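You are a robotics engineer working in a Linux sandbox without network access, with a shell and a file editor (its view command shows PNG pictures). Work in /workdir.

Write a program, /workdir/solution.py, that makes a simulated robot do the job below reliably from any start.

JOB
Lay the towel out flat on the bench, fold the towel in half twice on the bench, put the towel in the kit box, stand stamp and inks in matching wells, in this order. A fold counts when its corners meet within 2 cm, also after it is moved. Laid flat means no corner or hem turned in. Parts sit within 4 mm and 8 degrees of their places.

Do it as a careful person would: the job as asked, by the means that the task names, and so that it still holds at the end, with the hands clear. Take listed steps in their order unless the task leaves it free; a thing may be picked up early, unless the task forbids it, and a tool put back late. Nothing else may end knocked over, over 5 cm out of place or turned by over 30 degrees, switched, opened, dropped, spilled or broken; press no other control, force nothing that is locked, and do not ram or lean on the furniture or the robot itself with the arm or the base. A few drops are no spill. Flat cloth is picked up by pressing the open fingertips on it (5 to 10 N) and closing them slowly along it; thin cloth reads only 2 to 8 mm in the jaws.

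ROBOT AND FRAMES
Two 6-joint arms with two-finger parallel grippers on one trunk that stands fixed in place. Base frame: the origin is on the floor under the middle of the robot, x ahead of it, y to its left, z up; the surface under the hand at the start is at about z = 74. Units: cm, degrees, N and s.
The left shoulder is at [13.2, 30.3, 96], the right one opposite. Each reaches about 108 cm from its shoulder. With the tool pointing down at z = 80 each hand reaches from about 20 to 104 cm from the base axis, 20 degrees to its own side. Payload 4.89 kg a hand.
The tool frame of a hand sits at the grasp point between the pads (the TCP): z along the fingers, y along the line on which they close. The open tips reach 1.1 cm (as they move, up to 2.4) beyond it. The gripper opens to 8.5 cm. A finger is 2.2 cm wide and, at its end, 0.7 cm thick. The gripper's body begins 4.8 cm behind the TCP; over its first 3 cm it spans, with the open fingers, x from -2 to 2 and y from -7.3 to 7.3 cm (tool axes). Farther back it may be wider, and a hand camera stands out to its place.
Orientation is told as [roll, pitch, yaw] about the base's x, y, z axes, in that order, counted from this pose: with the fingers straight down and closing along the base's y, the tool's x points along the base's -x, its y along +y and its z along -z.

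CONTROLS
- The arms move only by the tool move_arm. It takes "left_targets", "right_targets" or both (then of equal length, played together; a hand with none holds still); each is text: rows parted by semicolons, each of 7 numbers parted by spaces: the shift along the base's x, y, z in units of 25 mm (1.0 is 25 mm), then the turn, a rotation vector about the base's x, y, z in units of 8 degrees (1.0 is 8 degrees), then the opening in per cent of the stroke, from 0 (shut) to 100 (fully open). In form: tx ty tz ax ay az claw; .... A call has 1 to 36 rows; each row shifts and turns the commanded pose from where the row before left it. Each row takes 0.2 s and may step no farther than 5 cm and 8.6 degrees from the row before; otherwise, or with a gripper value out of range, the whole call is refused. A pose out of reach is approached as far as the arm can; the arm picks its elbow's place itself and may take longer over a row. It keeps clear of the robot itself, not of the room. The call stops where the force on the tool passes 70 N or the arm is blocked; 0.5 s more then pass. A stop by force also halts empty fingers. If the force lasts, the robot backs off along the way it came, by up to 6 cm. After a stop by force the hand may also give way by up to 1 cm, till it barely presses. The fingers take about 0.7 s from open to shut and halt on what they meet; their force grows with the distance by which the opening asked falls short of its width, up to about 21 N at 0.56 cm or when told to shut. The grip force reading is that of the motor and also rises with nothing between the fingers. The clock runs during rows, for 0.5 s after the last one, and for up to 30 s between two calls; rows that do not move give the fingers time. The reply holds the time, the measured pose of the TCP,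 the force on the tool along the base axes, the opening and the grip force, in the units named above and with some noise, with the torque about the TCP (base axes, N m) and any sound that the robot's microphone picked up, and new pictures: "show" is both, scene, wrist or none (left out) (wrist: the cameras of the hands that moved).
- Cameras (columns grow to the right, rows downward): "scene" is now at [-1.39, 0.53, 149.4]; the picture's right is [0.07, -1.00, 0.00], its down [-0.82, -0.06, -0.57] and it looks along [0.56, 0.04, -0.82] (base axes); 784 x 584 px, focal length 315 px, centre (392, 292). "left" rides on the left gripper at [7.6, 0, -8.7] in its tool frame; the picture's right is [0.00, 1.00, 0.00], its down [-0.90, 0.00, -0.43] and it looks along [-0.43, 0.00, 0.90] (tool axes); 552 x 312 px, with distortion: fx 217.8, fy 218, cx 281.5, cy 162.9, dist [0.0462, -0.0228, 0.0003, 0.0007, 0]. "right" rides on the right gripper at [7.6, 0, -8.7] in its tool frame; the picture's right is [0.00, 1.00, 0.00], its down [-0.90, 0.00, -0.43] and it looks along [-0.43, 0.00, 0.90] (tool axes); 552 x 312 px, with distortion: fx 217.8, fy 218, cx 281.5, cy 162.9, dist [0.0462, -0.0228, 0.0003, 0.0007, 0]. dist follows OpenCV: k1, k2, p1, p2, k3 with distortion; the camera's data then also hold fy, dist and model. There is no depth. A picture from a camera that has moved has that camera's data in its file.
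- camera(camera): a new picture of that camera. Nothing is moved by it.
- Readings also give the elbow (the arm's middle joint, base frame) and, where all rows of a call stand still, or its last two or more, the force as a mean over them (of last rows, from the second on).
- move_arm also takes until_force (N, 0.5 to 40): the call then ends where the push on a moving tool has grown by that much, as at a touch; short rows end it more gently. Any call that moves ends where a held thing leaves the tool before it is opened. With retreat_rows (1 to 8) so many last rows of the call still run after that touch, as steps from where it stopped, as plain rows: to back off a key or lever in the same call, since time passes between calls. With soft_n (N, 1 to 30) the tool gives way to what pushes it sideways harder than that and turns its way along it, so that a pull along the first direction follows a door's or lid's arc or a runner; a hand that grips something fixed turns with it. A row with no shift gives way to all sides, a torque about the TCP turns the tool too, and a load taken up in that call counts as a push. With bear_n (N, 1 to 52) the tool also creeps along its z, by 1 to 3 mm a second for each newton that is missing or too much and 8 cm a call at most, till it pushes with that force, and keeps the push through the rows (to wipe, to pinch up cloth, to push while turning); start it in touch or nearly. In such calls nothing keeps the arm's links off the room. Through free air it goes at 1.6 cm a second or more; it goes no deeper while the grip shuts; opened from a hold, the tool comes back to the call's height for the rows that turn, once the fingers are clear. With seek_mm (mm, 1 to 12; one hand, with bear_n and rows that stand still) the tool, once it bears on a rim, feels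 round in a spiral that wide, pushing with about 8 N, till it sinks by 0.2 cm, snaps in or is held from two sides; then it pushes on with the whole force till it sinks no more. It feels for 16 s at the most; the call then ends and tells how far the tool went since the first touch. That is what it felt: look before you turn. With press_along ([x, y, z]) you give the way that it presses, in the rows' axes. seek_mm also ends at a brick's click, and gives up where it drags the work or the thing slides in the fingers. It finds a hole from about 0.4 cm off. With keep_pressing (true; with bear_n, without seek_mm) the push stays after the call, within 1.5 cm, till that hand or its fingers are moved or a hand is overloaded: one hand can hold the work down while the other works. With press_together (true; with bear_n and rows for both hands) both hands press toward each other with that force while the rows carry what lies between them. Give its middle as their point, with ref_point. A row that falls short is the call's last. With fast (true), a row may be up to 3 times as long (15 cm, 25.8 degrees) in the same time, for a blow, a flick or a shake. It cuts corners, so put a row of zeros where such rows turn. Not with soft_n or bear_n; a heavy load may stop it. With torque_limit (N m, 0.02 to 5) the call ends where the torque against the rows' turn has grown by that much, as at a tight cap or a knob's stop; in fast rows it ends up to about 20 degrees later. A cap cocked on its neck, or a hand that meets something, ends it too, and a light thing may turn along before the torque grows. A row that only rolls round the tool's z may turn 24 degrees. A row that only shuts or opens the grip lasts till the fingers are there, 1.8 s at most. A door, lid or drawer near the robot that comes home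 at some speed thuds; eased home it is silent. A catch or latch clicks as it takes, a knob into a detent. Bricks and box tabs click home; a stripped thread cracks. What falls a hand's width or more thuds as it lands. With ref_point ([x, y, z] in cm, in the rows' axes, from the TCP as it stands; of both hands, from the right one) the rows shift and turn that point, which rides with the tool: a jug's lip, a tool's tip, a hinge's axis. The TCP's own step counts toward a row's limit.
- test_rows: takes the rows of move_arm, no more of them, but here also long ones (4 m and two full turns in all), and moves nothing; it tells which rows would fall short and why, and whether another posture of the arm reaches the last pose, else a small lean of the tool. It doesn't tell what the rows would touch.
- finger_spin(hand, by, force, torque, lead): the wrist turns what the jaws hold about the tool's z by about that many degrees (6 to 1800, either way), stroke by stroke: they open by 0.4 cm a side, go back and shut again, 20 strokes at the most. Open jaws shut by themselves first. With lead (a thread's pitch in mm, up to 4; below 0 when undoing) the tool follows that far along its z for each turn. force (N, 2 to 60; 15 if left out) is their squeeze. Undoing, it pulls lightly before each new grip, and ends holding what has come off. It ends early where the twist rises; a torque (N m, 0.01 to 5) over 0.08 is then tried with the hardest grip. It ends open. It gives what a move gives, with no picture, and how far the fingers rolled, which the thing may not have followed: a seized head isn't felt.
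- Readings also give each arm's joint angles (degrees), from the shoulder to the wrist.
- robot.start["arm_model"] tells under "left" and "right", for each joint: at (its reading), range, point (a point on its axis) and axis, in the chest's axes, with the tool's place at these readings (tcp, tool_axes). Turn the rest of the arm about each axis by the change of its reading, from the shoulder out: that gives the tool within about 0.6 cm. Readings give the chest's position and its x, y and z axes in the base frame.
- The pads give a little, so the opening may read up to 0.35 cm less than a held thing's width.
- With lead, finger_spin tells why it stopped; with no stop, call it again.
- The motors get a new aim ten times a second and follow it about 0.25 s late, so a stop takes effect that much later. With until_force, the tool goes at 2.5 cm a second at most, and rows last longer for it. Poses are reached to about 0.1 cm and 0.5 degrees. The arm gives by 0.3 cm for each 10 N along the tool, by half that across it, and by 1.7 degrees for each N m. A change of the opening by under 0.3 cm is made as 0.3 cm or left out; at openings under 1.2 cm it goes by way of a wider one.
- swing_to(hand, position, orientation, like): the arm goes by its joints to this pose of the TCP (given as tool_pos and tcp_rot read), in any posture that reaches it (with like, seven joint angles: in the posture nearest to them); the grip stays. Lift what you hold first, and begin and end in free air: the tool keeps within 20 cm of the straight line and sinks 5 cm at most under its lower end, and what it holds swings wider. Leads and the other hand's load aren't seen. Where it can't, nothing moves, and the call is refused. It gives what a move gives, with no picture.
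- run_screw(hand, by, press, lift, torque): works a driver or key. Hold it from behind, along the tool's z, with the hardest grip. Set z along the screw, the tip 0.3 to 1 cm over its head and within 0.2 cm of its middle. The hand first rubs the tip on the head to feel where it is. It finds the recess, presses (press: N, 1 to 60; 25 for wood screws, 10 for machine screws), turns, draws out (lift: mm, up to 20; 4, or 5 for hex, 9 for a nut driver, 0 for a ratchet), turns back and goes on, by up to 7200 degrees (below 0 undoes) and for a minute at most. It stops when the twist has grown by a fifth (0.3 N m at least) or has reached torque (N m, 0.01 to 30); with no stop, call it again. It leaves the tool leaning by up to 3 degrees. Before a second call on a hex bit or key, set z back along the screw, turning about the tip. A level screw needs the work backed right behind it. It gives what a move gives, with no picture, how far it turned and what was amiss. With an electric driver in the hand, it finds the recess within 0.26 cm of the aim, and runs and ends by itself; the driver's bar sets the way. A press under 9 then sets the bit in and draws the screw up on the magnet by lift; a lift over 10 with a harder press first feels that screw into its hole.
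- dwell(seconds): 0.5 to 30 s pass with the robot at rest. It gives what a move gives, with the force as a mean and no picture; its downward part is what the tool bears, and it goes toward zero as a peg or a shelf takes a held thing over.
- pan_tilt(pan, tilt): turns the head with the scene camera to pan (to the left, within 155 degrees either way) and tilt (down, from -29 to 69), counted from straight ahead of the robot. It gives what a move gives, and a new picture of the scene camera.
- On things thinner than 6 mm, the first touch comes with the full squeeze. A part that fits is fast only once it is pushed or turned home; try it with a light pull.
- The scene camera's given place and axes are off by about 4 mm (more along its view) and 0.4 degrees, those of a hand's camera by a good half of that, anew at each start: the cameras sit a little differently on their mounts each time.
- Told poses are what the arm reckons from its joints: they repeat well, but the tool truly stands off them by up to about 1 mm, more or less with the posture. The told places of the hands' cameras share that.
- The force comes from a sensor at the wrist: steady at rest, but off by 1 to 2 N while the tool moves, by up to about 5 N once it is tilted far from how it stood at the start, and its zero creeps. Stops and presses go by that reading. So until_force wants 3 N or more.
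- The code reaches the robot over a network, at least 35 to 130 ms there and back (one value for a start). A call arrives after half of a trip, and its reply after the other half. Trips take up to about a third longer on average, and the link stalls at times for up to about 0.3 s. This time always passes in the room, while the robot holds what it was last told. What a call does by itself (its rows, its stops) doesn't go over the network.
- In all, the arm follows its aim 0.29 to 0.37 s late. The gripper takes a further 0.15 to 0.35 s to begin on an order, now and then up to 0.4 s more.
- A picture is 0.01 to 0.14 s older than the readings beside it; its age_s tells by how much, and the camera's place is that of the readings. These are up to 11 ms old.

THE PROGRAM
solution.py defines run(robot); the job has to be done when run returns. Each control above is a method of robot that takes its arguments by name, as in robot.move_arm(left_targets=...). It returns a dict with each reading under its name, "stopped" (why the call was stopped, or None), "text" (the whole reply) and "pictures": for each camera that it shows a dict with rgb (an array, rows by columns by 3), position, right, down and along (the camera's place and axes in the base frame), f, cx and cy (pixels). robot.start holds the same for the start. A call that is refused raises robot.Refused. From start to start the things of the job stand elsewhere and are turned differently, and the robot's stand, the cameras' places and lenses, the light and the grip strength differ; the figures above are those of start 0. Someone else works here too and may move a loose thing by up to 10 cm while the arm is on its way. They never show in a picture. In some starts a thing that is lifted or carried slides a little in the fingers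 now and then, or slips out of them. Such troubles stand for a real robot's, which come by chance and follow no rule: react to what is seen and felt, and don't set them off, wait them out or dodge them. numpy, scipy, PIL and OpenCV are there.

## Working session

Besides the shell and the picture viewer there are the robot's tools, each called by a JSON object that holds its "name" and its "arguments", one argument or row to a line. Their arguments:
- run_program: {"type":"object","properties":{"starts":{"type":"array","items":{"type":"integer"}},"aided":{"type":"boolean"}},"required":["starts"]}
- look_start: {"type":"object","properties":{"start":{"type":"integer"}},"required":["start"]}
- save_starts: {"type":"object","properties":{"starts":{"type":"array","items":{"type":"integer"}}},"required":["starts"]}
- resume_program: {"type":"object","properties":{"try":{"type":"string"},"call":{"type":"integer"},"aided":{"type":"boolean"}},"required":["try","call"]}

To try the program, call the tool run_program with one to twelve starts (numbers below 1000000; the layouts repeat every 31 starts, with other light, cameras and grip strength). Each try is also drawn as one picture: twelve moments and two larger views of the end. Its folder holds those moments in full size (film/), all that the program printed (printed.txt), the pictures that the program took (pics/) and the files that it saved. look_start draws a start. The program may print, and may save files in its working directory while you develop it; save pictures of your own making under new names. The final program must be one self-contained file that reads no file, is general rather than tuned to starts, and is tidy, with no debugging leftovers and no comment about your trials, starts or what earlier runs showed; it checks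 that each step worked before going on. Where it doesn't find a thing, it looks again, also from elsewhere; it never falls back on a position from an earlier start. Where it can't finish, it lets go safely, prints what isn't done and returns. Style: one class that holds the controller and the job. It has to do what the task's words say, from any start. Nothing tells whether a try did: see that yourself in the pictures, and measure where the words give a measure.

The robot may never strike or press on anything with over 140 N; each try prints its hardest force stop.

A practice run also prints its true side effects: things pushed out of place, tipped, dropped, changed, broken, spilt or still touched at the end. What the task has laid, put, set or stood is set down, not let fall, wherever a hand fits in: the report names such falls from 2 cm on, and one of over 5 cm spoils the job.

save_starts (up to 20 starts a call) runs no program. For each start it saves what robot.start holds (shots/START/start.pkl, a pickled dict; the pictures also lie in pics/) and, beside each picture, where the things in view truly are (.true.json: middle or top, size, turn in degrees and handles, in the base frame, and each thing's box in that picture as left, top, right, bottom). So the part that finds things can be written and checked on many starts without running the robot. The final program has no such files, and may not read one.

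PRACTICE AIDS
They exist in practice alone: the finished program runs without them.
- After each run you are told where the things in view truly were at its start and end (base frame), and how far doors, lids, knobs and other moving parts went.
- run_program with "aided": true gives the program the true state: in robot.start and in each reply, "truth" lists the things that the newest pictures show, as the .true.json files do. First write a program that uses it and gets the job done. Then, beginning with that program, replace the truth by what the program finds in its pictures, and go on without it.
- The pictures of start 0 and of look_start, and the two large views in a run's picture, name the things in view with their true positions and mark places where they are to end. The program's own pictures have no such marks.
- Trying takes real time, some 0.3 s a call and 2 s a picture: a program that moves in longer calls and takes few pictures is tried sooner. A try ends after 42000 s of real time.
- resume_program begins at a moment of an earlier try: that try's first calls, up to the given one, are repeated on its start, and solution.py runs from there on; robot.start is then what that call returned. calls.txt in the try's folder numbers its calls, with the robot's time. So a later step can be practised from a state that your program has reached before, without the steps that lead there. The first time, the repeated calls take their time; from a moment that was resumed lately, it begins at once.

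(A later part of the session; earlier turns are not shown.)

```bash
cd /workdir; sed -n '/def iron/,/^    def [a-h,j-z]/p' tmp/src_035/5*.py | head -70; sed -n '/into the box/,$p' tmp/src_038/60_fold.py; cat dev/off.py; cat tmp/fake.py
```

```text
    def iron(self, corners, strokes, inset=1.7):
        """Pin the cloth with one finger, and sweep it out to the corner with the other."""
        for name in strokes:
            poses, ways = {}, {}
            for hand, corner in corners.items():
                way = getattr(corner, name)
                middle = corner.point - inset * corner.out + (inset - 3.7) * way
                pose = self.stance(hand, middle, way, 7.4)
                if pose is not None:
                    poses[hand] = pose - [*3.0 * way, 0, 0, *self.roll_over(-HOVER, 1.2) * way]
                    ways[hand] = way
            if poses:
                self.touch_down(poses, dict.fromkeys(poses, 1.2))
                self.stroke(ways, 7.2, 5, (1, 8, 6), -HOVER)
                self.lift(poses, 9)

    def slide(self, shape, by):
    # ------------------------------------------------------------------ into the box

    def box_towel(self, heading, tolerance):
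        """Slide the towel behind the box, then draw it by its crease over the wall into the bay.

        It never hangs free, so its layers stay as they are.
        """
        bites = CREASE_BITES
        for _ in range(8):
            self.find_box()
            placing = self.placing(self.inspect(PAD_LONG, PAD_SHORT, tolerance), heading)
            ready, heading = self.ready_placing(placing[2]), placing[2]
            plan = self.plan_entry(placing, bites[0])
            if plan is None or self.gap(placing, ready) > 2.5 or abs(heading - ready[2]) > 7:
                heading = self.shove(self.route(placing, ready))
            elif self.take_edge(plan.grip, 0.14):
                return self.draw_in(plan, tolerance)
            else:
                bites = np.roll(bites, -1)
        raise RuntimeError("the towel could not be brought to the box")

    def placing(self, shape, heading):
        """Middle (x, y) and heading of the folded towel, which heads roughly this way."""
        corners = self.box_round(shape).corners
        sides = np.roll(corners, -1, axis=0) - corners
        turns = [self.wrap(self.heading(way) - heading) for way in sides - np.roll(sides, 2, axis=0)]
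        return np.append(corners.mean(axis=0), heading + min(turns, key=abs))

    def ready_placing(self, heading):
        """Where the towel has to lie, crease toward the box, for a hand to draw it in."""
        away = self.box.along * np.sign(self.box.along @ self.box.bay)
        heading += self.wrap(self.heading(-away) - heading)
        for gap, aside in product((7.5, 8.5, 6.5, 5.0, 3.5), (0, -2, 2, -4, 4)):
            middle = self.box.bay + (BOX_HALF + gap + PAD_LONG / 2) * away + aside * self.box.across
            if all(self.plan_entry(np.append(middle + error * away, heading), 2.0)
                   for error in (0.5, -0.5)):
                return np.append(middle, heading)
        raise RuntimeError("no hand reaches behind the box")

    def plan_entry(self, placing, bite):
        """A grip on the crease, and the pose in which it is laid in the bay; or None."""
        out = self.toward(placing[2])
        inward = self.box.along * np.sign(self.box.along @ out)
        goal = self.box.bay + (PAD_LONG / 2 - bite - 2.2) * inward
        grips = [self.edge_grip(hand, placing[:2] + PAD_LONG / 2 * out, out, bite, 4 * LAYER)
                 for hand in HANDS]
        plans = []
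        for grip, slope in product(filter(None, grips), (25, 15, 5, -5)):
            yaw = grip.pose[3] + self.wrap(self.heading(inward) - placing[2])
            last = self.at(goal, TRAY_Z + 1.5, yaw, -slope * inward)
            if self.workable(grip.hand, last, 1.6):
                plans.append(SimpleNamespace(grip=grip, last=last, inward=inward,
                                             cost=3 * np.hypot(*grip.pose[4:6]) - slope))
        return min(plans, key=lambda plan: plan.cost, default=None)

    def route(self, start, goal):
        """Placings that lead the folded towel to a goal, round whatever stands in between."""
        def cost(route):
            ahead = self.toward(route[:, 2]).T
            rim = route[:, None, :2] + RIM * [PAD_LONG, PAD_SHORT] @ np.stack(
                [ahead, self.leftward(ahead.T).T], axis=1)
            margin = np.minimum(self.clearance(rim), self.on_bench(rim)).min(axis=1)
            span = np.min([np.linalg.norm(route[:, :2] + 7 * ahead - arm.base[:2], axis=1)
                           for arm in self.arms.values()], axis=0)
            return (5 * np.maximum(3 - margin, 0).sum() + max(span.max(), 90)
                    + 0.2 * np.linalg.norm(np.diff(rim, axis=0), axis=2).mean(axis=1).sum())

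        vias = [(start + goal) / 2 + [x, y, share * (goal[2] - start[2])] for x, y, share
                in product(range(-6, 31, 3), range(-24, 25, 6), (0, -0.5, -0.25, 0.25, 0.5))]
        return min((np.vstack([np.linspace(start, via, 7), np.linspace(via, goal, 7)[1:]])
                    for via in vias), key=cost)

    def plan_shove(self, route):
        """The hand, and its poses, that follow most of a route without shifting on the towel."""
        best = SimpleNamespace(merit=-np.inf)
        for lean, forward, turn, hand in product((0, 15, -15, 27, -27, 38, -38), (0, 4, 7.5),
                                                 range(0, 360, 30), HANDS):
            strain = abs(lean) / 14 + forward / 10
            if (len(route) - strain > best.merit
                    and forward + 4.4 * abs(np.sin(np.radians(turn))) < 10):
                poses = (self.at(placing[:2] + forward * self.toward(placing[2]), BENCH_Z + 1.5,
                                 placing[2] + turn, lean * self.toward(placing[2] + turn))
                         for placing in route)
                poses = list(takewhile(lambda pose: self.workable(hand, pose, 8.0), poses))
                twists = [self.posture(hand, pose).twist for pose in poses]
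                if (len(poses) > 1 and len(poses) - strain > best.merit
                        and abs(np.diff(twists)).max() < 90):
                    best = SimpleNamespace(merit=len(poses) - strain, hand=hand, poses=poses)
        if best.merit == -np.inf:
            raise RuntimeError("no hand can slide the towel")
        return best.hand, best.poses

    def shove(self, route):
        """Press two spread fingertips on the towel and slide it.  Gives its new heading."""
        hand, poses = self.plan_shove(route)
        self.make_way(hand, poses)
        self.touch_down({hand: poses[0]}, {hand: 8.0})
        z = self.pose(hand)[2]
        self.move({hand: [self.shifted(pose, z=z) for pose in poses[1:]]}, step=1.5, bear_n=5)
        self.lift([hand], 9)
        reached = min(range(len(poses)), key=lambda i: np.linalg.norm(
            np.append(poses[i][:2] - self.pose(hand)[:2], self.wrap(poses[i][3] - self.pose(hand)[3]) / 5)))
        self.towel_near = route[reached, :2]
        return route[reached, 2]

    def draw_in(self, plan, tolerance):
        """Draw the pinched towel over the wall, lay it in the bay, and see that it lies there."""
        hand, start = plan.grip.hand, self.pose(plan.grip.hand)
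        path = [self.at(start[:2] + plan.inward, BENCH_Z + 7, start[3], -25 * plan.inward),
                self.shifted(plan.last, -3 * plan.inward, BENCH_Z + 6), plan.last]
        self.make_way(hand, path)
        self.carry({hand: path}, step=1.2, ease=3)
        self.release({hand: plan.inward}, draw=1.4)
        self.towel_near = self.box.bay
        self.find_box()
        shape = self.inspect(PAD_LONG, PAD_SHORT, tolerance + 1.5)
        if self.depth_in_bay(shape.outline).min() < -1.0:
            raise RuntimeError("the towel hangs over the wall of the box")

import sys,pickle,numpy as np
sys.path.insert(0,'/workdir/dev')
from core import *
np.set_printoptions(precision=1,suppress=True,linewidth=200)
LAY={0:(67,15.5),1:(82,-29.5),2:(67,10.5),3:(82,-19.5),4:(87,-14.5),5:(97,-34.5),6:(87,-24.5),7:(77,-24.5),8:(67,-24.5),9:(92,-29.5),11:(62,-9.5),12:(62,10.5),15:(97,-24.5),16:(72,20.5),17:(102,-19.5),18:(72,15.5),22:(77,10.5),25:(82,-39.5),26:(72,-19.5),29:(87,-54.5)}
def job(s):
    st=pickle.load(open('/workdir/shots/%d/start.pkl'%s,'rb'))
    j=KitJob(SimpleNamespace(start=st)); b=np.array(LAY[s])+[.3,0]
    g=j.grid(ROOM,.5,74); P=g.points[...,:2]
    j.bench=SimpleNamespace(grid=g,back=np.array([1.,0]),depth=b[0]+41.5,inside=np.min([41.5,79]-abs(P-b),axis=2),clutter=np.linalg.norm(P-b-[-5.3,-58],axis=2)<14)
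    c=b+[-23.5,5]; j.box=SimpleNamespace(along=np.array([1.,0]),across=np.array([0,1.]),centre=c,bay=c+[0,3.3])
    j.parts={n:b+[-21+d,-18] for n,d in zip(INKS+('stamp',),(-12,-6,6,12,0))}
    j.mark_obstacles(); j.site=j.choose_site(); return j
import glob,json
from t5 import recs
_R={}
def replay(run,n,j=None):
    """the job as it was at camera call n of a run, and that picture"""
    R=_R.setdefault(run,None) or recs('/workdir/runs/'+run); _R[run]=R
    cams=[r for r in R if r[1] in('camera','pan_tilt')]; fs=sorted(glob.glob(f'/workdir/runs/{run}/pics/*.png'),key=lambda f:int(f.split('/')[-1].split('_')[0]))[-len(cams):]
    r,f=min(zip(cams,fs),key=lambda x:abs(x[0][0]-n+.1))
    if j is None:
        j=KitJob(SimpleNamespace(start=r[2])); cs=sorted(glob.glob(f'/workdir/runs/{run}/ctx*.pkl'))
        vars(j).update(pickle.load(open(([c for c in cs if int(c.split('ctx')[1][:-4])<=n] or cs[:1])[-1],'rb')))
    j.state.update(r[2]); j.truth=r[3]; raw=json.load(open(f[:-3]+'json')); raw['rgb']=cv2.imread(f)[...,::-1]; j.file=f
    return j,j.prepared(f.split('_')[-1][:-4],raw)
def sheet(T,c):
    T=list(T); T+=[T[0]*0]*(-len(T)%c); cv2.imwrite('/workdir/tmp/a.png',np.vstack([np.hstack(T[i:i+c]) for i in range(0,len(T),c)]))
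# smoke test of the motion code with a kinematic stand-in for the robot
import sys; sys.path.insert(0,'dev')
from off import *
def shp(j,c,u,L,W):
    v=j.leftward(u); K=[c+a*L/2*u+b*W/2*v for a,b in((1,1),(-1,1),(-1,-1),(1,-1))]
    o=j.evened(np.vstack([np.linspace(K[i],K[(i+1)%4],200)[:-1] for i in range(4)])); g=j.grid_around(c,40,1,74)
    return SimpleNamespace(outline=o,centre=c,area=L*W,cut=np.zeros(len(o),bool),pictures=[],grid=g,weave=np.ones((80,80),complex))
def fake(s):
    j=job(s); j.T=0; j.low=99; j.W=0.19; j.wing=5.5
    def call(control,**k):
        n=0; R={h:np.array([r.split() for r in k[h+'_targets'].split(';')],float) for h in HANDS if h+'_targets' in k}
        for h,r in R.items():
            assert len(r)<=36 and np.linalg.norm(r[:,:3],axis=1).max()<=(6 if 'fast' in k else 2) and np.linalg.norm(r[:,3:6],axis=1).max()<=8.6/8,(len(r),r); n=len(r)
        for i in range(n):
            for h,r in R.items():
                j.state[h+'_tool_pos']=j.state[h+'_tool_pos']+2.5*r[i,:3]*(0.7 if 'until_force' in k else 1)
                j.state[h+'_tcp_rot']=(Rotation.from_rotvec(8*r[i,3:6],degrees=True)*Rotation.from_euler('xyz',j.state[h+'_tcp_rot'],degrees=True)).as_euler('xyz',degrees=True)
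                j.state[h+'_grip_width']=max(r[i,6]*.085,j.W if 'bear_n' in k and r[0,6]>0 or j.width(h)==j.W else 0)
            rb=j.room_between({h:j.pose(h) for h in HANDS})
            if rb<min(j.low,2): import traceback; print([f.name for f in traceback.extract_stack()][-7:-2],round(rb,1),j.pose("left"),j.pose("right"))
            j.low=min(j.low,rb)
        j.T+=n*.2+.5; j.state['stopped']=None; return {'stopped':None}
    j.call=call; j.picture=lambda c:None; j.find_box=lambda:None
    j.silhouette=lambda *a:j.shape
    j.towel_near=j.site.centre; j.park(*HANDS)
    return j
if __name__=='__main__':
  for s in map(int,sys.argv[1:]):
    j=fake(s); j.shape=shp(j,j.on_site(0,0),j.site.left,47.3,34.4); r=j.release_corners; o=[]
    def rel(hem): o.append([hem.way,*[int(j.pose(h)[4:6]@j.site.ahead*-hem.way) for h in HANDS],round((j.pose('left')[:2]-j.site.centre)@j.site.ahead,1).item()]); r(hem)
    j.release_corners=rel
    j.spread(j.best_pair(j.shape)); j.slide(shp(j,j.on_site(2,2),j.site.left,47.3,34.4))
    fl=list(j.flaws_of(j.shape))
    for f in fl: f.size=2.
    j.scoop(fl,1); sh=j.lay_flat(); st=j.same_tip
    def same(shape,tip,within=4.):
        if within>4:
            h='left' if tip.aside@j.site.left>0 else 'right'; p=j.pose(h); R=j.turn_of(p); v=R.inv().apply([*tip.point,74]-p[:3])-CAMERA_MOUNT
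            raw=dict(rgb=np.zeros((312,552,3)),right=R.apply([0,1,0]),down=R.apply([.9,0,.43]),along=R.apply([.43,0,-.9]),position=p[:3]+R.apply(CAMERA_MOUNT),f=218,cx=281,cy=163)
            (int(100*j.sample(j.prepared(h,raw),j.grid_around(tip.point,3.5,.5,74).points)[1].mean())); return tip
        return st(shape,tip,within if within==4 else 20)
    j.same_tip=same; wr=j.way_round
    def w(g,a,b): v=wr(g,a,b); print('  ',g.hand,g.out,a[[0,1,3,4,5]],v[[0,1,3]],j.leaned(g.hand,b)[[0,1,3,4,5]]); return v
    j.way_round=w
    for side in(-1,1):
        j.shape=sh; j.W=.19; j.laid=[j.on_site(17*side,23),j.on_site(17*side,-23)]; hems=j.fold_lengthwise(sh); j.shape=shp(j,j.towel_near,j.site.left,47.3,17.2)
        j.W=.6; h=j.fold_crosswise(hems,2); j.shape=shp(j,j.towel_near,j.site.left,23.6,17.2)
        try: j.box_towel(h,2)
        except RuntimeError as e: o.append(str(e)[10:20])
    print(s,j.site.centre,j.site.angle,round(j.T),round(j.low,1),o,j.well_placed(shp(j,j.on_site(0,1.6),j.site.left,47.3,34.4)))
```

```bash
cd /workdir; cat dev/bx.py; ls runs | sed 's/_start.*//' | uniq | tail -20 | tr '\n' ' '; python3 dev/bx.py 031 032 033 034 035 036 037 038 039 040 041 042 043 044 2>&1 | cut -c1-220 | tail -50
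```

```text
# corner stack (toward crease, toward hems' outside, z) by layer, before the pinch and in the box
import sys,glob,re; sys.path.insert(0,'dev'); from t5 import *
def frame(t,yaw):
    K=np.array(t['own_corners']); u=np.array([-np.sin(yaw),np.cos(yaw),0]); d=np.array(t['centre'])-K.mean(0); u*=np.sign(u@d); v=np.array([-u[1],u[0],0]); v*=-np.sign(v@d)
    return K@np.array([u,v,[0,0,1]]).T
for pre in sys.argv[1:]:
  for run in sorted(glob.glob('runs/'+pre+'*'),key=lambda r:int(r.split('start')[1])):
    R={r[0]:r for r in recs(run)}; L=open(run+'/log.txt').read().split('\n'); T=lambda n:R[n][3]['towel']; KK=lambda n:np.array(T(n)['own_corners'])
    for i,l in enumerate(L):
        if not l.startswith('>> GAP bx.rel'): continue
        last=lambda tag:int([m for m in L[:i+1] if m.startswith('>> GAP '+tag)][-1].split()[3])
        try: a,b,c,d=map(last,('f1.pin','f2.pin','bx.pin','bx.rel'))
        except IndexError: continue
        m1=np.argsort(KK(a)[:,2])[2:]; m2=np.argsort(np.linalg.norm(KK(c)-KK(b),axis=1))[2:]
        order=sorted(range(4),key=lambda k:(3-(k in m1)) if k in m2 else (k in m1))
        h=min(('left','right'),key=lambda h:abs(R[c][2][h+'_grip_width']-.6)); o=[]
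        for n,m in((last('bx.see'),c),(d,d)):
            K=frame(T(n),np.radians(R[m][2][h+'_tcp_rot'][2]))[order]; K-=K[0]; D=K[:,None]-K
            o.append(' '.join('%4.1f,%4.1f,%3.1f'%tuple(k) for k in K[1:])+' =%.1f/%.1f'%(np.linalg.norm(D[...,:2],axis=2).max(),np.linalg.norm(D,axis=2).max()))
        print(run[5:8],'%2s'%run[14:],d,R[c][2][h+'_grip_width'],' > '.join(o))
025 026 027 028 029 030 031 032 033 034 035 036 037 038 039 040 041 042 043 044 031  1 219 0.3 -1.4,-0.7,-0.7 -2.4,-1.1,-0.2 -2.6,-0.2,-1.1 =2.6/2.8 > -1.7,-0.8,-0.5 -4.3,-1.3,0.2 -4.8,-0.6,-0.8 =4.8/4.9
031  2 507 0.24  3.0, 2.5,-0.3  1.7, 5.7,0.5  1.1, 5.7,-0.6 =5.9/6.0 >  2.9, 2.3,-1.9  1.1, 5.4,-1.3  0.8, 5.4,-2.4 =5.5/6.0
031  8 226 0.24  0.1,-1.2,-0.2  1.2, 0.2,-0.4  2.2, 0.7,0.8 =2.8/3.0 > -0.3,-1.3,-0.1  1.2, 0.2,-1.0  3.2, 1.0,0.0 =4.2/4.2
034  7 340 0.23 -2.0,-1.6,-0.4 -0.3,-1.1,0.0  0.3,-0.8,0.0 =2.6/2.6 > -1.8,-1.6,-0.5 -0.9,-0.8,0.0 -0.5,-0.5,-0.1 =2.4/2.5
034  9 250 0.36 -1.9,-3.7,-1.1 -1.2,-0.3,-0.7 -0.1, 0.9,-1.3 =5.0/5.0 > -1.0,-4.1,-0.6 -1.4,-1.2,0.6 -0.9, 0.1,-0.7 =4.2/4.3
034  9 496 0.31 -5.5, 1.5,-0.7 -2.5, 2.9,-0.5 -3.5, 3.0,-0.7 =5.7/5.7 > -5.5, 1.1,-0.6 -2.5, 2.5,-0.4 -3.3, 2.5,-0.6 =5.6/5.7
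034 16 159 0.19 -1.5,-1.8,-0.5  0.2,-2.2,-0.6  0.8,-2.0,-0.8 =2.3/2.4 > -2.5,-1.9,0.6 -1.2,-2.4,-0.2 -0.7,-2.2,-0.5 =3.1/3.2
034 16 403 1.09 -0.7, 0.1,-0.2  0.9,-0.8,-0.5  0.7,-0.5,-0.7 =1.8/1.9 > -1.6,-0.3,0.5 -0.2,-0.9,-0.3 -0.7,-0.7,-0.5 =1.6/1.7
034 29 553 0.55  0.1, 0.4,1.0  1.5, 0.2,0.2  1.1,-0.1,0.2 =1.5/1.6 >  1.5, 1.2,1.2  1.4, 0.6,0.2  0.9, 0.4,0.2 =1.9/2.3
038  1 216 1.06  1.6,-0.9,0.2 -1.5,-1.3,0.3 -1.9,-0.3,-0.3 =3.6/3.6 >  1.1,-0.6,-0.3 -1.0,-1.1,2.7 -3.8,-0.6,1.2 =4.9/5.1
038 22 177 0.45 -1.4,-1.9,-1.2  0.5,-0.2,-1.6  0.6,-0.1,-2.0 =2.7/2.8 > -0.6,-2.6,0.9 -0.1,-0.7,-1.2 -0.6,-1.0,-1.0 =2.7/2.9
038 22 336 1.04 -0.6,-0.2,0.0 -1.4,-0.3,0.0 -1.5, 0.3,0.7 =1.5/1.7 >  0.1,-0.2,0.3  0.4,-0.0,0.7  1.3, 0.5,-0.2 =1.4/1.5
038 29 290 0.36 -1.2,-3.4,-0.9  0.5,-6.9,-0.8 -0.7,-0.2,-1.2 =6.9/6.9 > -1.6,-3.4,0.2 -1.1,-6.8,-1.3 -1.6,-0.0,-0.2 =6.9/7.0
040  1 163 0.65  1.0,-3.2,0.2 -0.9, 0.9,0.0  0.8,-0.7,0.6 =4.6/4.6 >  1.8,-1.5,-0.3  0.0, 1.1,0.0  1.9, 1.2,0.2 =3.2/3.2
040  3 186 0.36  0.4, 0.4,0.3 -1.0,-0.3,0.0 -1.0,-0.4,1.4 =1.6/2.0 >  4.9, 3.7,1.5  4.3, 3.5,0.8  5.0, 3.7,2.9 =6.2/6.9
040 12 178 0.57 -0.3,-0.7,0.0 -1.6,-0.7,1.4 -1.4,-3.9,1.2 =4.1/4.3 >  1.8, 0.9,0.0  1.0, 1.0,1.4  2.1,-2.4,1.0 =3.6/3.6
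040 16 202 0.48  0.5,-6.1,-0.2 -1.4,-4.5,-0.1  8.0,-2.5,0.2 =9.7/9.7 >  1.7,-5.4,-0.1  0.0,-4.5,0.2  3.7, 3.0,-0.5 =8.6/8.6
040 26 202 0.65  0.7, 0.3,0.1 -0.7, 0.4,0.5  0.2,-0.3,1.2 =1.4/1.5 >  0.8, 0.3,0.1  0.3, 0.7,0.8  1.2, 1.1,1.0 =1.6/1.9
043  3 209 0.92 -0.1,-1.2,0.2 -0.4,-0.1,1.1 -0.4,-0.6,1.1 =1.2/1.5 >  1.6, 0.0,0.2  1.5, 0.7,1.2  1.7, 0.7,1.3 =1.8/2.3
043  7 207 0.97 -0.5,-1.1,0.0 -0.5, 0.2,1.2  0.1,-0.4,1.8 =1.3/2.0 > -0.0,-0.8,0.2 -0.1,-0.8,1.4  2.0,-1.0,1.8 =2.2/2.9
043 12 214 0.57  0.0, 0.1,0.2 -0.9,-0.2,0.0 -1.1,-0.3,1.4 =1.2/1.8 > -0.1, 0.1,0.2  0.0,-0.4,0.3  0.8,-0.9,2.1 =1.3/2.4
043 17 209 0.81  1.0,-0.4,0.2  2.7,-0.3,0.6  8.6,-5.6,0.6 =10.2/10.3 >  2.0, 1.5,-0.3  3.4, 0.4,-0.7  3.5, 1.9,-0.2 =4.0/4.0
044  3 387 0.39  2.1, 0.2,-0.1 -0.7, 0.8,-0.1  0.5, 0.8,0.9 =2.9/2.9 >  1.7, 1.4,-0.4  1.0, 1.2,-0.4  2.4, 2.0,0.3 =3.1/3.1
044  7 244 0.35 -0.5,-0.4,0.2  0.5, 0.0,1.2  0.0,-0.5,1.0 =1.1/1.5 > -0.0,-0.1,0.4  1.5, 0.2,1.4  2.2, 0.8,1.0 =2.4/2.5
044 12 305 0.35 -0.0,-0.3,0.2 -0.5, 0.2,1.6  1.1, 0.3,1.0 =1.6/1.7 >  0.9,-0.4,0.0  0.8,-0.2,1.2  2.3, 0.4,0.6 =2.3/2.4
044 16 229 0.99 -0.4,-0.0,0.2  0.0,-1.5,0.5 -1.6, 0.9,-0.1 =2.9/2.9 >  0.1,-0.1,0.7  1.7,-0.9,-1.4  0.1, 0.6,1.1 =2.2/3.3
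```

```bash
cd /workdir; for d in runs/044_*; do echo $d $(grep '@site' $d/log.txt); grep -E -A40 '>> FLAT' $d/log.txt | grep -E '>> (FLAT|pinch)' | head -4 | cut -c1-170; done; cat dev/rz2.py
```

```text
runs/044_start0 >> @site [82. 1.] 0.0
>> FLAT 90 207 side -1 wing 6.5
>> pinch 98 l w 0.2 c0 [0.  0.3 1.2] lean 2 sl 46 sw 0 r w 0.23 c1 [ 0.1  0.2 -0. ] lean 2 sl 43 sw 0
>> FLAT 284 700 side -1 wing 4.5
>> pinch 292 l w 0.16 c0 [-0.   0.3  0.1] lean 2 sl 46 sw 0 r w 0.23 c1 [ 0.  -0.1 -0. ] lean 2 sl 44 sw 0
runs/044_start1 >> @site [68. 19.] 0.0
    j.phase=''; shape=j.lay_flat(); j.wing=(6.5,4.5)[(k+k0)%2]; log('>> FLAT',j.n,round(j.state['time']),'side',j.held_side(shape),'wing',j.wing)
runs/044_start12 >> @site [76. 25.] 0.0
>> FLAT 200 466 side -1 wing 6.5
>> pinch 208 l w 0.08 c2 [ 0.1 -0.1 -0. ] lean 2 sl 45 sw 0 r w 0.27 c3 [-0.   0.6  1.2] lean 2 sl 45 sw 0
>> pinch 221 l w 0.19 c2 [0.1 0.1 1.8] lean 2 sl 45 sw 0
    j.phase=''; shape=j.lay_flat(); j.wing=(6.5,4.5)[(k+k0)%2]; log('>> FLAT',j.n,round(j.state['time']),'side',j.held_side(shape),'wing',j.wing)
runs/044_start16 >> @site [88. 4.] 0.0
>> FLAT 126 298 side -1 wing 6.5
>> pinch 134 l w 0.0 c0 [ 2.  -0.3 -1.2] lean 2 sl 44 sw 0 r w 0.19 c1 [ 0.  -0.3 -0. ] lean 2 sl 44 sw 0
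>> pinch 147 l w 0.19 c0 [ 0.  -0.1  0. ] lean 2 sl 44 sw 0
    j.phase=''; shape=j.lay_flat(); j.wing=(6.5,4.5)[(k+k0)%2]; log('>> FLAT',j.n,round(j.state['time']),'side',j.held_side(shape),'wing',j.wing)
runs/044_start17 >> @site [86. 29.] -10.0
    j.phase=''; shape=j.lay_flat(); j.wing=(6.5,4.5)[(k+k0)%2]; log('>> FLAT',j.n,round(j.state['time']),'side',j.held_side(shape),'wing',j.wing)
runs/044_start22 >> @site [90. 0.] 0.0
>> FLAT 105 271 side -1 wing 4.5
>> pinch 113 l w 0.0 c0 [ 2.2 -0.2 -1.3] lean 2 sl 46 sw 0 r w 0.25 c1 [0.1 0.6 2.3] lean 2 sl 44 sw 0
>> pinch 126 l w 0.2 c0 [ 0.1 -0.2 -0. ] lean 2 sl 46 sw 0
>> FLAT 334 780 side -1 wing 6.5
runs/044_start26 >> @site [77. 25.] -15.0
    j.phase=''; shape=j.lay_flat(); j.wing=(6.5,4.5)[(k+k0)%2]; log('>> FLAT',j.n,round(j.state['time']),'side',j.held_side(shape),'wing',j.wing)
runs/044_start29 >> @site [71. -6.] 0.0
    j.phase=''; shape=j.lay_flat(); j.wing=(6.5,4.5)[(k+k0)%2]; log('>> FLAT',j.n,round(j.state['time']),'side',j.held_side(shape),'wing',j.wing)
runs/044_start3 >> @site [66. 29.] 0.0
>> FLAT 295 723 side -1 wing 6.5
>> pinch 303 l w 0.0 c2 [ 2.1 -0.  -1.2] lean 2 sl 45 sw 0 r w 0.2 c3 [-0.  -1.6  0.4] lean 2 sl 45 sw 0
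>> pinch 316 l w 0.2 c2 [ 0.  -0.2  0.1] lean 2 sl 45 sw 0
runs/044_start4 >> @site [69. 34.] 0.0
    j.phase=''; shape=j.lay_flat(); j.wing=(6.5,4.5)[(k+k0)%2]; log('>> FLAT',j.n,round(j.state['time']),'side',j.held_side(shape),'wing',j.wing)
runs/044_start7 >> @site [66. 24.] 0.0
>> FLAT 139 347 side -1 wing 6.5
>> pinch 147 l w 0.16 c1 [-0.   1.6  0.1] lean 2 sl 44 sw 0 r w 0.12 c0 [-0.  0. -0.] lean 2 sl 46 sw 0
>> pinch 160 r w 0.16 c0 [ 0.1 -0.1  2.1] lean 2 sl 46 sw 0
    j.phase=''; shape=j.lay_flat(); j.wing=(6.5,4.5)[(k+k0)%2]; log('>> FLAT',j.n,round(j.state['time']),'side',j.held_side(shape),'wing',j.wing)
runs/044_start9 >> @site [74. 20.] 0.0
    j.phase=''; shape=j.lay_flat(); j.wing=(6.5,4.5)[(k+k0)%2]; log('>> FLAT',j.n,round(j.state['time']),'side',j.held_side(shape),'wing',j.wing)
# raw hand pictures round REL lines: rz2.py run:call ...
import sys,re; sys.path.insert(0,'dev')
from off import *
T=[]
for spec in sys.argv[2:]:
    run,*ns=spec.split(':')
    for n in map(int,ns):
        j,p=replay(run,n); im=np.clip((p.rgb-150)*1.5+140,0,255).astype(np.uint8)[...,::-1].copy()
        for k in j.truth['towel']['own_corners']:
            u=j.project(p,k)
            if np.isfinite(u).all(): cv2.circle(im,tuple(int(x) for x in u),3,(255,0,255))
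        im=im[:,60:-60].copy(); cv2.putText(im,f'{run[9:]}/{n}',(3,14),0,.5,(0,0,255)); T.append(im)
sheet(T,int(sys.argv[1]))
```

```bash
cd /workdir; grep -E '^(13[0-4]|14[3-7]) ' runs/044_start16/log.txt | cut -c1-200; grep -E '^(109|11[0-3]) ' runs/044_start22/log.txt | cut -c1-200;  grep -E '^(9[4-8]) ' runs/044_start0/log.txt | cut -c1-200; cat > tmp/pw.py <<'E'
import re,glob,collections,sys
C=collections.defaultdict(list)
for pre in sys.argv[1:]:
  for f in glob.glob('runs/'+pre+'*/log.txt'):
    for l in open(f):
        if l.startswith('>> pinch'):
            for m in re.finditer(r'([lr]) w (\S+) c(\d) \[(.*?)\] lean (\d+) sl (\d+) sw (-?\d+)',l):
                h,w,c,d,lean,sl,sw=m.groups(); d=[float(x) for x in d.split()]
                if max(map(abs,d))<3: C[(h,int(c)%2,int(lean)>5)].append(float(w))
for k in sorted(C): v=C[k]; print(k,len(v),'miss',sum(w<.135 for w in v),'V',sum(.135<=w<=.225 for w in v),'dbl',sum(w>.225 for w in v))
E
python3 tmp/pw.py 041 042 043 044
```

```text
130 t304 r688 pinch/touch_down/travel  l[73.3,26.1,76.8,-135.8,1.3,-1.6] F[0.1,0.2,0.8] w3.36 r[72.6,-18.9,76.7,133.0,1.2,1.4] F[-0.2,0.2,0.3] w3.36 
131 t307 r692 take/pinch/touch_down  l[73.3,26.1,74.0,-135.8,1.3,-1.6] F[-0.1,0.6,2.5] w3.36 stopped in row 9 (left hand): the force on the tool changed by as much as was asked; the c
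132 t309 r699 take/pinch/touch_down  r[72.6,-18.9,74.0,133.0,1.2,1.4] F[-0.6,-0.1,1.3] w3.36 stopped in row 9 (right hand): the force on the tool changed by as much as was asked; the 
133 t313 r712 take/pinch/stroke  l[74.5,24.9,74.2,-136.0,1.7,-1.4] F[-2.1,1.4,9.3] w0.0 r[73.9,-17.7,74.2,133.0,1.7,1.1] F[-1.2,-1.9,8.2] w0.19 
134 t314 r716 take/pinch/lift  l[74.5,24.9,75.3,-135.9,1.5,-1.4] F[0.1,-0.1,0.4] w0.0 r[73.9,-17.8,75.3,133.0,1.5,1.1] F[-0.5,0.2,-0.1] w0.19 
143 t322 r739 fold_lengthwise/take/close_up left 
144 t324 r744 pinch/touch_down/travel  l[74.1,25.8,76.8,-135.7,1.2,-1.6] F[0.5,0.1,1.1] w3.84 
145 t326 r751 take/pinch/touch_down  l[74.1,25.8,74.0,-135.7,1.3,-1.2] F[0.0,0.0,2.1] w3.87 stopped in row 9 (left hand): the force on the tool changed by as much as was asked; the c
146 t330 r764 take/pinch/stroke  l[75.4,24.5,74.1,-135.7,1.6,-1.2] F[-1.5,2.2,8.7] w0.19 
147 t331 r769 take/pinch/lift  l[75.4,24.4,75.3,-135.7,1.4,-1.3] F[0.3,0.3,0.6] w0.19 
109 t277 r626 pinch/touch_down/travel  l[73.8,22.4,76.8,-134.4,1.1,-1.4] F[-0.4,-0.1,0.6] w3.44 r[75.2,-21.9,76.7,135.8,1.3,1.4] F[0.3,0.8,0.4] w3.36 
110 t279 r629 take/pinch/touch_down  l[73.9,22.4,74.1,-134.4,1.1,-1.4] F[-0.6,0.0,2.0] w3.44 stopped in row 9 (left hand): the force on the tool changed by as much as was asked; the c
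111 t282 r636 take/pinch/touch_down  r[75.3,-21.9,74.0,135.8,1.3,1.4] F[-0.1,0.0,2.0] w3.36 stopped in row 9 (right hand): the force on the tool changed by as much as was asked; the 
112 t285 r648 take/pinch/stroke  l[75.1,21.2,74.2,-134.3,1.4,-1.2] F[-2.0,1.0,8.3] w0.0 r[76.4,-20.7,74.1,135.4,1.6,1.6] F[-0.4,-0.9,6.9] w0.25 
113 t287 r653 take/pinch/lift  l[75.1,21.2,75.4,-134.3,1.3,-1.3] F[-0.1,0.2,0.4] w0.0 r[76.4,-20.6,75.3,135.4,1.5,1.6] F[0.4,0.7,-0.4] w0.25 
94 t214 r588 pinch/touch_down/travel  l[66.5,22.3,76.7,-134.0,1.5,-1.5] F[-1.3,-0.3,0.2] w3.44 r[67.8,-21.5,76.8,135.0,1.4,1.3] F[-0.2,-0.4,-0.7] w3.37 
95 t216 r592 take/pinch/touch_down  l[66.5,22.3,74.0,-134.0,1.5,-1.5] F[-0.5,-0.1,1.7] w3.44 stopped in row 9 (left hand): the force on the tool changed by as much as was asked; the c
96 t219 r599 take/pinch/touch_down  r[67.9,-21.5,74.1,135.0,1.5,1.3] F[-0.7,-0.6,0.5] w3.37 stopped in row 10 (right hand): the force on the tool changed by as much as was asked; the
97 t222 r612 take/pinch/stroke  l[67.8,21.2,74.1,-134.2,2.1,-1.5] F[-1.5,2.3,8.9] w0.23 r[69.0,-20.3,74.2,135.1,1.5,1.5] F[-1.6,-3.0,8.3] w0.23 
98 t224 r618 take/pinch/lift  l[67.8,21.1,75.2,-134.2,1.7,-1.5] F[-1.2,0.1,0.3] w0.2 r[69.0,-20.2,75.3,135.1,1.3,1.5] F[-0.4,-0.6,-1.1] w0.23 
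('l', 0, False) 215 miss 39 V 133 dbl 43
('l', 0, True) 17 miss 2 V 12 dbl 3
('l', 1, False) 98 miss 2 V 40 dbl 56
('l', 1, True) 12 miss 0 V 5 dbl 7
('r', 0, False) 143 miss 17 V 67 dbl 59
('r', 0, True) 30 miss 8 V 15 dbl 7
('r', 1, False) 69 miss 3 V 22 dbl 44
('r', 1, True) 42 miss 0 V 21 dbl 21
```

```bash
cd /workdir; cat dev/ed.py; cat > tmp/e1.py <<'E'
import sys; sys.path.insert(0,'dev')
from ed import *
method('50_towel_hold.py','stances','''    def stances(self, hand, middle, out, roll, opening, ways=(1,)):
        """The poses that set both fingertips on the bench round a point, one further `out`.

        They lean across the jaws, away from the arm's base (way 1) or toward it (way -1).
        """
        feet = middle + np.outer((-1, 0, 1), (opening / 2 + 0.4) * out)
        if self.footing(feet) < 1.7:
            return
        outward = self.leftward(out)
        outward *= np.sign(outward @ (middle - self.arms[hand].base[:2]))
        for yaw, way in product(self.heading(out) + np.array([-90, 90]), ways):
            lean, across = 0 if way > 0 else 7, way * outward
            while lean < MAX_LEAN:
                heel = min(lean / 12, 1.0) * across
                pose = self.at(middle + heel, BENCH_Z, yaw, lean * across - roll * out)
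                easy = self.comfortable(hand, self.shifted(pose, z=BENCH_Z + 2))
                if easy and self.headroom(pose, opening) > 0.5:
                    yield self.unwound(hand, pose)
                lean += 7 if easy or way < 0 or not lean else 2
''')
sub('00_head.py','ARM_GAP = 3.5 ','ARM_GAP = 2.5 ')
E
python3 tmp/e1.py; dev/build.sh dev/harness.py dev/gaps.py dev/x.py
cat > tmp/three.py <<'E'
import sys,time; sys.path.insert(0,'dev')
from off import *
def eg(j,c,left,out,bite=3.4):
    o={}
    for h in HANDS:
        a=c+SIDE[h]*6.5*left
        o[h]=[SimpleNamespace(pose=p,cost=(np.hypot(*p[4:6])/20)**2) for p in j.stances(h,a,out,3,bite+.8,(1,-1)) if abs(j.posture(h,p).twist)<150]
    return j.cheapest(o,bite+.8)
j=job(17); j.footing=lambda p:9; j.headroom=lambda *a:9
t=time.time()
for ang in (90,45,20,0,-20):
  print('hand line',ang)
  for x in (90,80,70,60,50):
    r=[]
    for y in (50,40,30,20,10,0,-10,-20,-30,-40):
        l=j.toward(ang); g=eg(j,np.array([x,y],float),l,j.leftward(l))
        r.append('%7s'%('-' if g is None else '%d,%d'%tuple(round(-SIDE[h]*g[h].pose[4:6]@l) for h in HANDS)))
    print(x,*r)
print(time.time()-t)
E
python3 tmp/three.py
```

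```text
def sub(f,a,b):
    f='/workdir/src/'+f if '/' not in f else f
    s=open(f).read(); assert s.count(a)==1,(f,a,s.count(a)); open(f,'w').write(s.replace(a,b))
def method(f,name,new):
    import re
    f='/workdir/src/'+f; s=open(f).read()
    m=re.search(r'(    @staticmethod\n)?    def '+name+r'\(.*?\n(?=\n    (def |@|# ---)|\n*\Z)',s,re.S); assert m,name
    rest=s[m.end():]
    open(f,'w').write(s[:m.start()]+(new.strip('\n')+'\n'+rest if new else rest[1:]))
hand line 90
90       -       -       -       -    0,17     7,0    17,0       -       -       -
80       -       -    0,27     0,7     7,0     7,0     7,0     7,0    27,0       -
70       -    0,25     7,0     7,0     7,0     7,0     7,0     7,0     7,0    25,0
60    0,29     0,7     7,0     7,0     7,0     7,0     7,0     7,0     7,0     7,0
50    0,13     7,0     7,0     7,0     7,0     7,0     7,0     7,0     7,0     7,0
hand line 45
90       -       -    0,37    0,19   -7,14       -       -       -       -       -
80       -    0,37    0,15     7,7     0,7     0,7     0,7       -       -       -
70       -    0,19    7,14     7,7     0,7     0,7     0,7     0,7       -       -
60   14,27   21,14    7,14     7,7     0,7     0,7     0,7     0,7     0,7       -
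50   21,15   21,14    7,14     7,7     0,7     0,7     0,7     0,7     0,7     7,0
hand line 20
90       -       -       -       -  -11,35       -       -       -       -       -
80       -       -   21,21   21,14    0,21    7,14   -9,21       -       -       -
70       -   14,27   21,14   21,14    7,14    7,14     7,7     0,7       -       -
60       -   21,18   21,14   21,14    7,14     7,7     7,7     0,7     0,7       -
50   14,29   21,14   21,14   21,14    7,14     7,7     0,7     0,7     7,0       -
hand line 0
90       -       -       -   -7,40       -       -       -       -       -       -
80       -       -    0,37   14,28    0,35    0,35       -       -       -       -
70       -       -   21,16   21,14   21,14   21,14    0,35   -7,28       -       -
60       -   14,27   21,14   21,14   21,14   21,14    0,21    7,14   -9,21       -
50       -   21,14   21,14   21,14   21,14   21,14    7,14    0,14     7,7       -
hand line -20
90       -       -       -       -       -       -       -       -       -       -
80       -       -       -    0,35    0,35       -       -       -       -       -
70       -       -       -   21,21   21,14   14,28    0,35       -       -       -
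60       -       -   21,21   21,14   21,14   21,14   21,14    0,35       -       -
50       -       -   28,14   21,14   21,14   21,14   21,14   21,14       -       -
4.246053695678711
```

```bash
cd /workdir; cat > tmp/e2.py <<'E'
import sys; sys.path.insert(0,'dev')
from ed import *
s=open('src/00_head.py').read()
a=s.index('KINK = '); b=s.index('WELL_PITCH')
s=s[:a]+'''HOVER = 0.12                    # of a smoothing finger above the cloth
FOLD_RISE = ((0.38, 9.0), (0.26, 15.5), (0.40, 14.5))   # share of the way, and height
FOLD_TOP = ((0.56, 12.5),)
FOLD_FALL = ((0.68, 11.0), (0.78, 9.3), (0.93, 4.8), (0.98, 1.8), (1.0, 1.2))
FOLD_SLANT = 52.0               # between a laid corner and the way of the fold
INSET = 2.15                    # of a pinch from both edges at a corner
END_BITES = (3.2, 4.0, 4.6)
BAY_FALL = ((0.25, 20.0), (0.6, 14.0), (0.91, 5.5), (1.0, 2.0))

'''+s[b:]
open('src/00_head.py','w').write(s)
F='55_smooth.py'
method(F,'smooth_out','''    def smooth_out(self, shape, tolerance):
        """Sweep out turned edges while that helps.  Gives the outline, and whether it is flat."""
        if not self.well_placed(shape) and self.slide(shape):
            shape = self.find_towel()
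        totals = [np.inf, np.inf]
        while True:
            shape = self.scan(shape)
            if not self.lies_open(shape):
                return shape, False
            flaws = [flaw for flaw in self.flaws_of(shape) if flaw.size > 0.9]
            flat = all(flaw.size < tolerance for flaw in flaws)
            totals.append(sum(flaw.size for flaw in flaws))
            if not flaws or totals[-1] > 0.8 * totals[-2 if flat else -3]:
                return shape, flat
            self.iron(flaws)
''')
for n in('held_side','lay_out','scoop_at','scoop_path','hover'): method(F,n,'')
sub(F,'self.hover(stands, 0.9)','''self.travel({hand: self.raised(stand.pose, 0.9) for hand, stand in stands.items()},
                            over=BENCH_Z + 8, opening=0.0)''')
sub(F,'''        floor = TRAY_Z if self.depth_in_bay(points[0]) > 0 else BENCH_Z
''','')
sub(F,'self.at(points[0], floor,','self.at(points[0], BENCH_Z,')
method(F,'scoop','''    def iron(self, flaws):
        """Share flaws out between the hands, and work on two at a time where there is room."""
        queues = {hand: [] for hand in HANDS}
        for flaw in flaws:
            leftish = (flaw.point - self.site.centre) @ self.site.left > 0
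            for hand in HANDS if leftish else HANDS[::-1]:
                stands = list(self.ironing_stands(hand, flaw))
                if stands:
                    queues[hand].append(stands)
                    break
        while any(queues.values()):
            options = {hand: queue[0] for hand, queue in queues.items() if queue}
            stands = self.cheapest(options, STROKE) or self.cheapest(dict([options.popitem()]), STROKE)
            self.iron_at(stands)
            for hand in stands:
                queues[hand].pop(0)

    def ironing_stands(self, hand, flaw):
        """The poses in which a hand's wide open fingers straddle a turned edge."""
        crease, behind = flaw.point - flaw.size * flaw.out, max(3.7 - flaw.size, flaw.size - 1.2)
        for swing in (0, 20, -20, 38, -38):
            out = self.toward(self.heading(flaw.out) + swing)
            for pose in self.stances(hand, crease - behind * out, out, 0.0, 6.0):
                cost = abs(swing) + np.hypot(*pose[4:6]) + abs(pose[3] - self.pose(hand)[3]) / 30
                yield SimpleNamespace(pose=pose, out=out, cost=cost, flaw=flaw)

    def iron_at(self, stands):
        """Pin the cloth with one finger, and sweep it outward with the other."""
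        roll = self.roll_over(-HOVER, 1.2)
        self.touch_down({hand: stand.pose - [*3.0 * stand.out, 0, 0, *roll * stand.out]
                         for hand, stand in stands.items()}, dict.fromkeys(stands, 1.2))
        self.stroke({hand: stand.out for hand, stand in stands.items()}, 7.2, 5, (1, 8, 4), -HOVER)
        self.lift(stands, 7, step=1.5, opening=STROKE)
''')
F='60_fold.py'
method(F,'fold_lengthwise','''    def fold_lengthwise(self, shape):
        """Draw the towel nearer by its near hem, and lay that hem, taut, on the far one."""
        corners = self.corners_of(shape)
        grips, goals = self.plan_pair(corners[NEAR], FAR), corners[FAR]
        if grips is None:
            raise RuntimeError("the towel's corners are out of reach")
        grips = self.take(grips)
        self.carry({hand: [self.shifted(self.pose(hand), 2 * goal.ahead, BENCH_Z + 5.5)]
                    for hand, goal in goals.items()}, step=2.0)
        span = self.tauten(TOWEL_LONG + 0.5, dict.fromkeys(HANDS, 0.5))
        curled = max(HANDS, key=self.width)
        askew = -SIDE[curled] * max(span - TOWEL_LONG + 2 * INSET, 0) / 2

        def follow(profile):
            left = self.unit(goals["left"].point - goals["right"].point)
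            ahead, paths = -self.leftward(left), {}
            for hand, grip in grips.items():
                inset = INSET - 0.6 * (hand == curled)
                place = ((goals["left"].point + goals["right"].point) / 2 - inset * ahead
                         + (askew + SIDE[hand] * span / 2) * left)
                out = self.toward(self.heading(ahead) + SIDE[hand] * FOLD_SLANT)
                yaw = grip.last_yaw + self.wrap(self.heading(out) + 90 - grip.last_yaw, 180)
                last = self.laying_pose(hand, place, BENCH_Z + 1.2, yaw, out)
                paths[hand] = [self.at(place - (1 - share) * (TOWEL_SHORT - 2 * INSET) * ahead, BENCH_Z + height,
                                       yaw if share > 0.6 else yaw + (1 - share) * (grip.pose[3] - yaw),
                                       last[4:6] * (share > 0.6)) for share, height in profile]
            self.carry(paths, step=2.0)

        hem = np.linspace(*(corner.point for corner in corners[NEAR].values()), 12)
        drag = 15 + np.clip(min(shape.centre[0] - 78, self.elbow_room(hem).min() - 2), 0, 7)
        for goal in goals.values():
            goal.point = goal.point - drag * self.site.ahead
        for profile in (FOLD_RISE + FOLD_TOP, FOLD_TOP):
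            follow(profile)
            for hand, goal in goals.items():
                goal.point = self.sight(goal, [self.picture(hand)]) + 0.5 * goal.size * goal.out
        follow(FOLD_FALL)
        doubled = [goal for hand, goal in goals.items() if self.width(hand) > DOUBLED]
        self.release_corners(grips["left"].tip.hem)
        self.towel_near = np.mean([goal.point - PAD_SHORT / 2 * goal.ahead for goal in goals.values()], axis=0)
        self.iron(doubled)

    def sight(self, corner, pictures):
        """Where a corner has got to while the towel was drawn along."""
        return self.same_tip(self.silhouette(pictures, corner.point, 11, 0.07), corner, 7.0).point
''')
for n in('take_edge','crosswise_plans','plan_entry','way_round','draw_in'): method(F,n,'')
method(F,'edge_grip','''    def end_grips(self, corners, out, bite, layers, later=None):
        """Grips on an end of the folded towel, each hand by one of its corners; or None.

        The wrists stay free for a `later` place and turn.
        """
        left, options = self.unit(corners["left"] - corners["right"]), {}
        roll = self.roll_over(layers * LAYER, bite + 0.8)
        for hand, corner in corners.items():
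            middle = corner - SIDE[hand] * INSET * left - (bite - 0.8) / 2 * out
            place, turn = later or (middle, 0.0)
            base = self.arms[hand].base[:2]
            turns = np.array([0, turn + self.heading(middle - base) - self.heading(place - base)])
            options[hand] = [SimpleNamespace(pose=pose, out=out, bite=bite, cost=(np.hypot(*pose[4:6]) / 20) ** 2)
                             for pose in self.stances(hand, middle, out, roll, bite + 0.8, (1, -1))
                             if abs(self.posture(hand, pose).twist + turns).max() < WRIST_RANGE - 18]
        return self.cheapest(options, bite + 0.8)

    def side_by_side(self, wishes):
        """Options for two hands that work close together, leaning as nearly as wished; or None."""
        options = {hand: [] for hand in HANDS}
        for hand, by in product(HANDS, product(range(-40, 41, 8), repeat=2)):
            pose = wishes[hand] + [0, 0, 0, 0, *by]
            if np.hypot(*pose[4:6]) < 56 and self.comfortable(hand, pose) and self.headroom(pose, 2.0) > 0.6:
                joints = self.posture(hand, pose)
                if joints.corner[2] > BENCH_Z + 14 and joints.knuckle[0] > 27:
                    options[hand].append(SimpleNamespace(pose=pose, cost=(np.hypot(*by) / 20) ** 2))
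        return self.cheapest(options, 2.0)

    def paired(self, wishes):
        chosen = self.side_by_side(wishes)
        if chosen is None:
            raise RuntimeError("the hands have no room beside each other")
        return {hand: option.pose for hand, option in chosen.items()}

    def crosswise_plans(self, shape, bite):
        """The ways to take either end of the strip, draw it along, and lay it on the other end."""
        corners = self.corners_of(shape)
        for end, side in product(HANDS, (FAR, NEAR)):
            moving, stack = ({"left": corners[side][own], "right": corners[-side][own]}
                             for own in (end, OTHER[end]))
            out = self.unit(sum(moving[hand].point - stack[hand].point for hand in HANDS))
            grips = self.end_grips({hand: moving[hand].point for hand in HANDS}, out, bite, 2,
                                   (shape.centre - 10 * out, 0.0))
            for drag in range(0, 37, 6) if grips else ():
                goals = {hand: self.changed(goal, point=goal.point + drag * out) for hand, goal in stack.items()}
                points = {hand: goal.point for hand, goal in goals.items()}
                if self.elbow_room(np.linspace(*points.values(), 5) + PAD_LONG * out).min() < 2.0:
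                    break
                again = self.end_grips(points, -out, bite, 4, (self.box.bay, self.turn_to_bay(points)))
                laid = again and self.side_by_side(self.laid_end(grips, points, -out, 45))
                if laid:
                    cost = sum(option.cost for both in (grips, again, laid) for option in both.values())
                    yield SimpleNamespace(grips=grips, goals=goals, out=out, cost=cost + drag / 15)

    def laid_end(self, grips, corners, out, slope, turn=0.0):
        """The poses that lay a held end on these corners, with the fingers sloping along the cloth."""
        left, middle = self.unit(corners["left"] - corners["right"]), sum(corners.values()) / 2
        poses, spun = {}, np.array([self.toward(turn), self.toward(turn + 90)])
        for hand, grip in grips.items():
            lean = grip.pose[4:6] @ spun @ left
            aside = SIDE[hand] * (grip.half - INSET if hasattr(grip, "half") else 6.5) + np.clip(lean / 12, -1, 1)
            poses[hand] = self.at(middle + aside * left - grip.bite * out, BENCH_Z + 1.6,
                                  grip.pose[3] + turn, lean * left - slope * out)
        return poses
''')
open('tmp/done','w')
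E
python3 tmp/e2.py; grep -n "def " src/60_fold.py; grep -n "edge_grip\|self.stance(\|workable" src/*.py
```

```text
4:    def inspect(self, long, short, tolerance):
11:    def fold_lengthwise(self, shape):
24:        def follow(profile):
53:    def sight(self, corner, pictures):
57:    def end_grips(self, corners, out, bite, layers, later=None):
74:    def side_by_side(self, wishes):
85:    def paired(self, wishes):
91:    def crosswise_plans(self, shape, bite):
111:    def laid_end(self, grips, corners, out, slope, turn=0.0):
122:    def fold_crosswise(self, hems, tolerance):
140:    def box_towel(self, heading, tolerance):
src/10_arm.py:279:    def workable(self, hand, pose, opening):
src/50_towel_hold.py:250:        grips = [self.edge_grip(hand, shape.centre + 3 * out, out, 6.0, 0.0)
```

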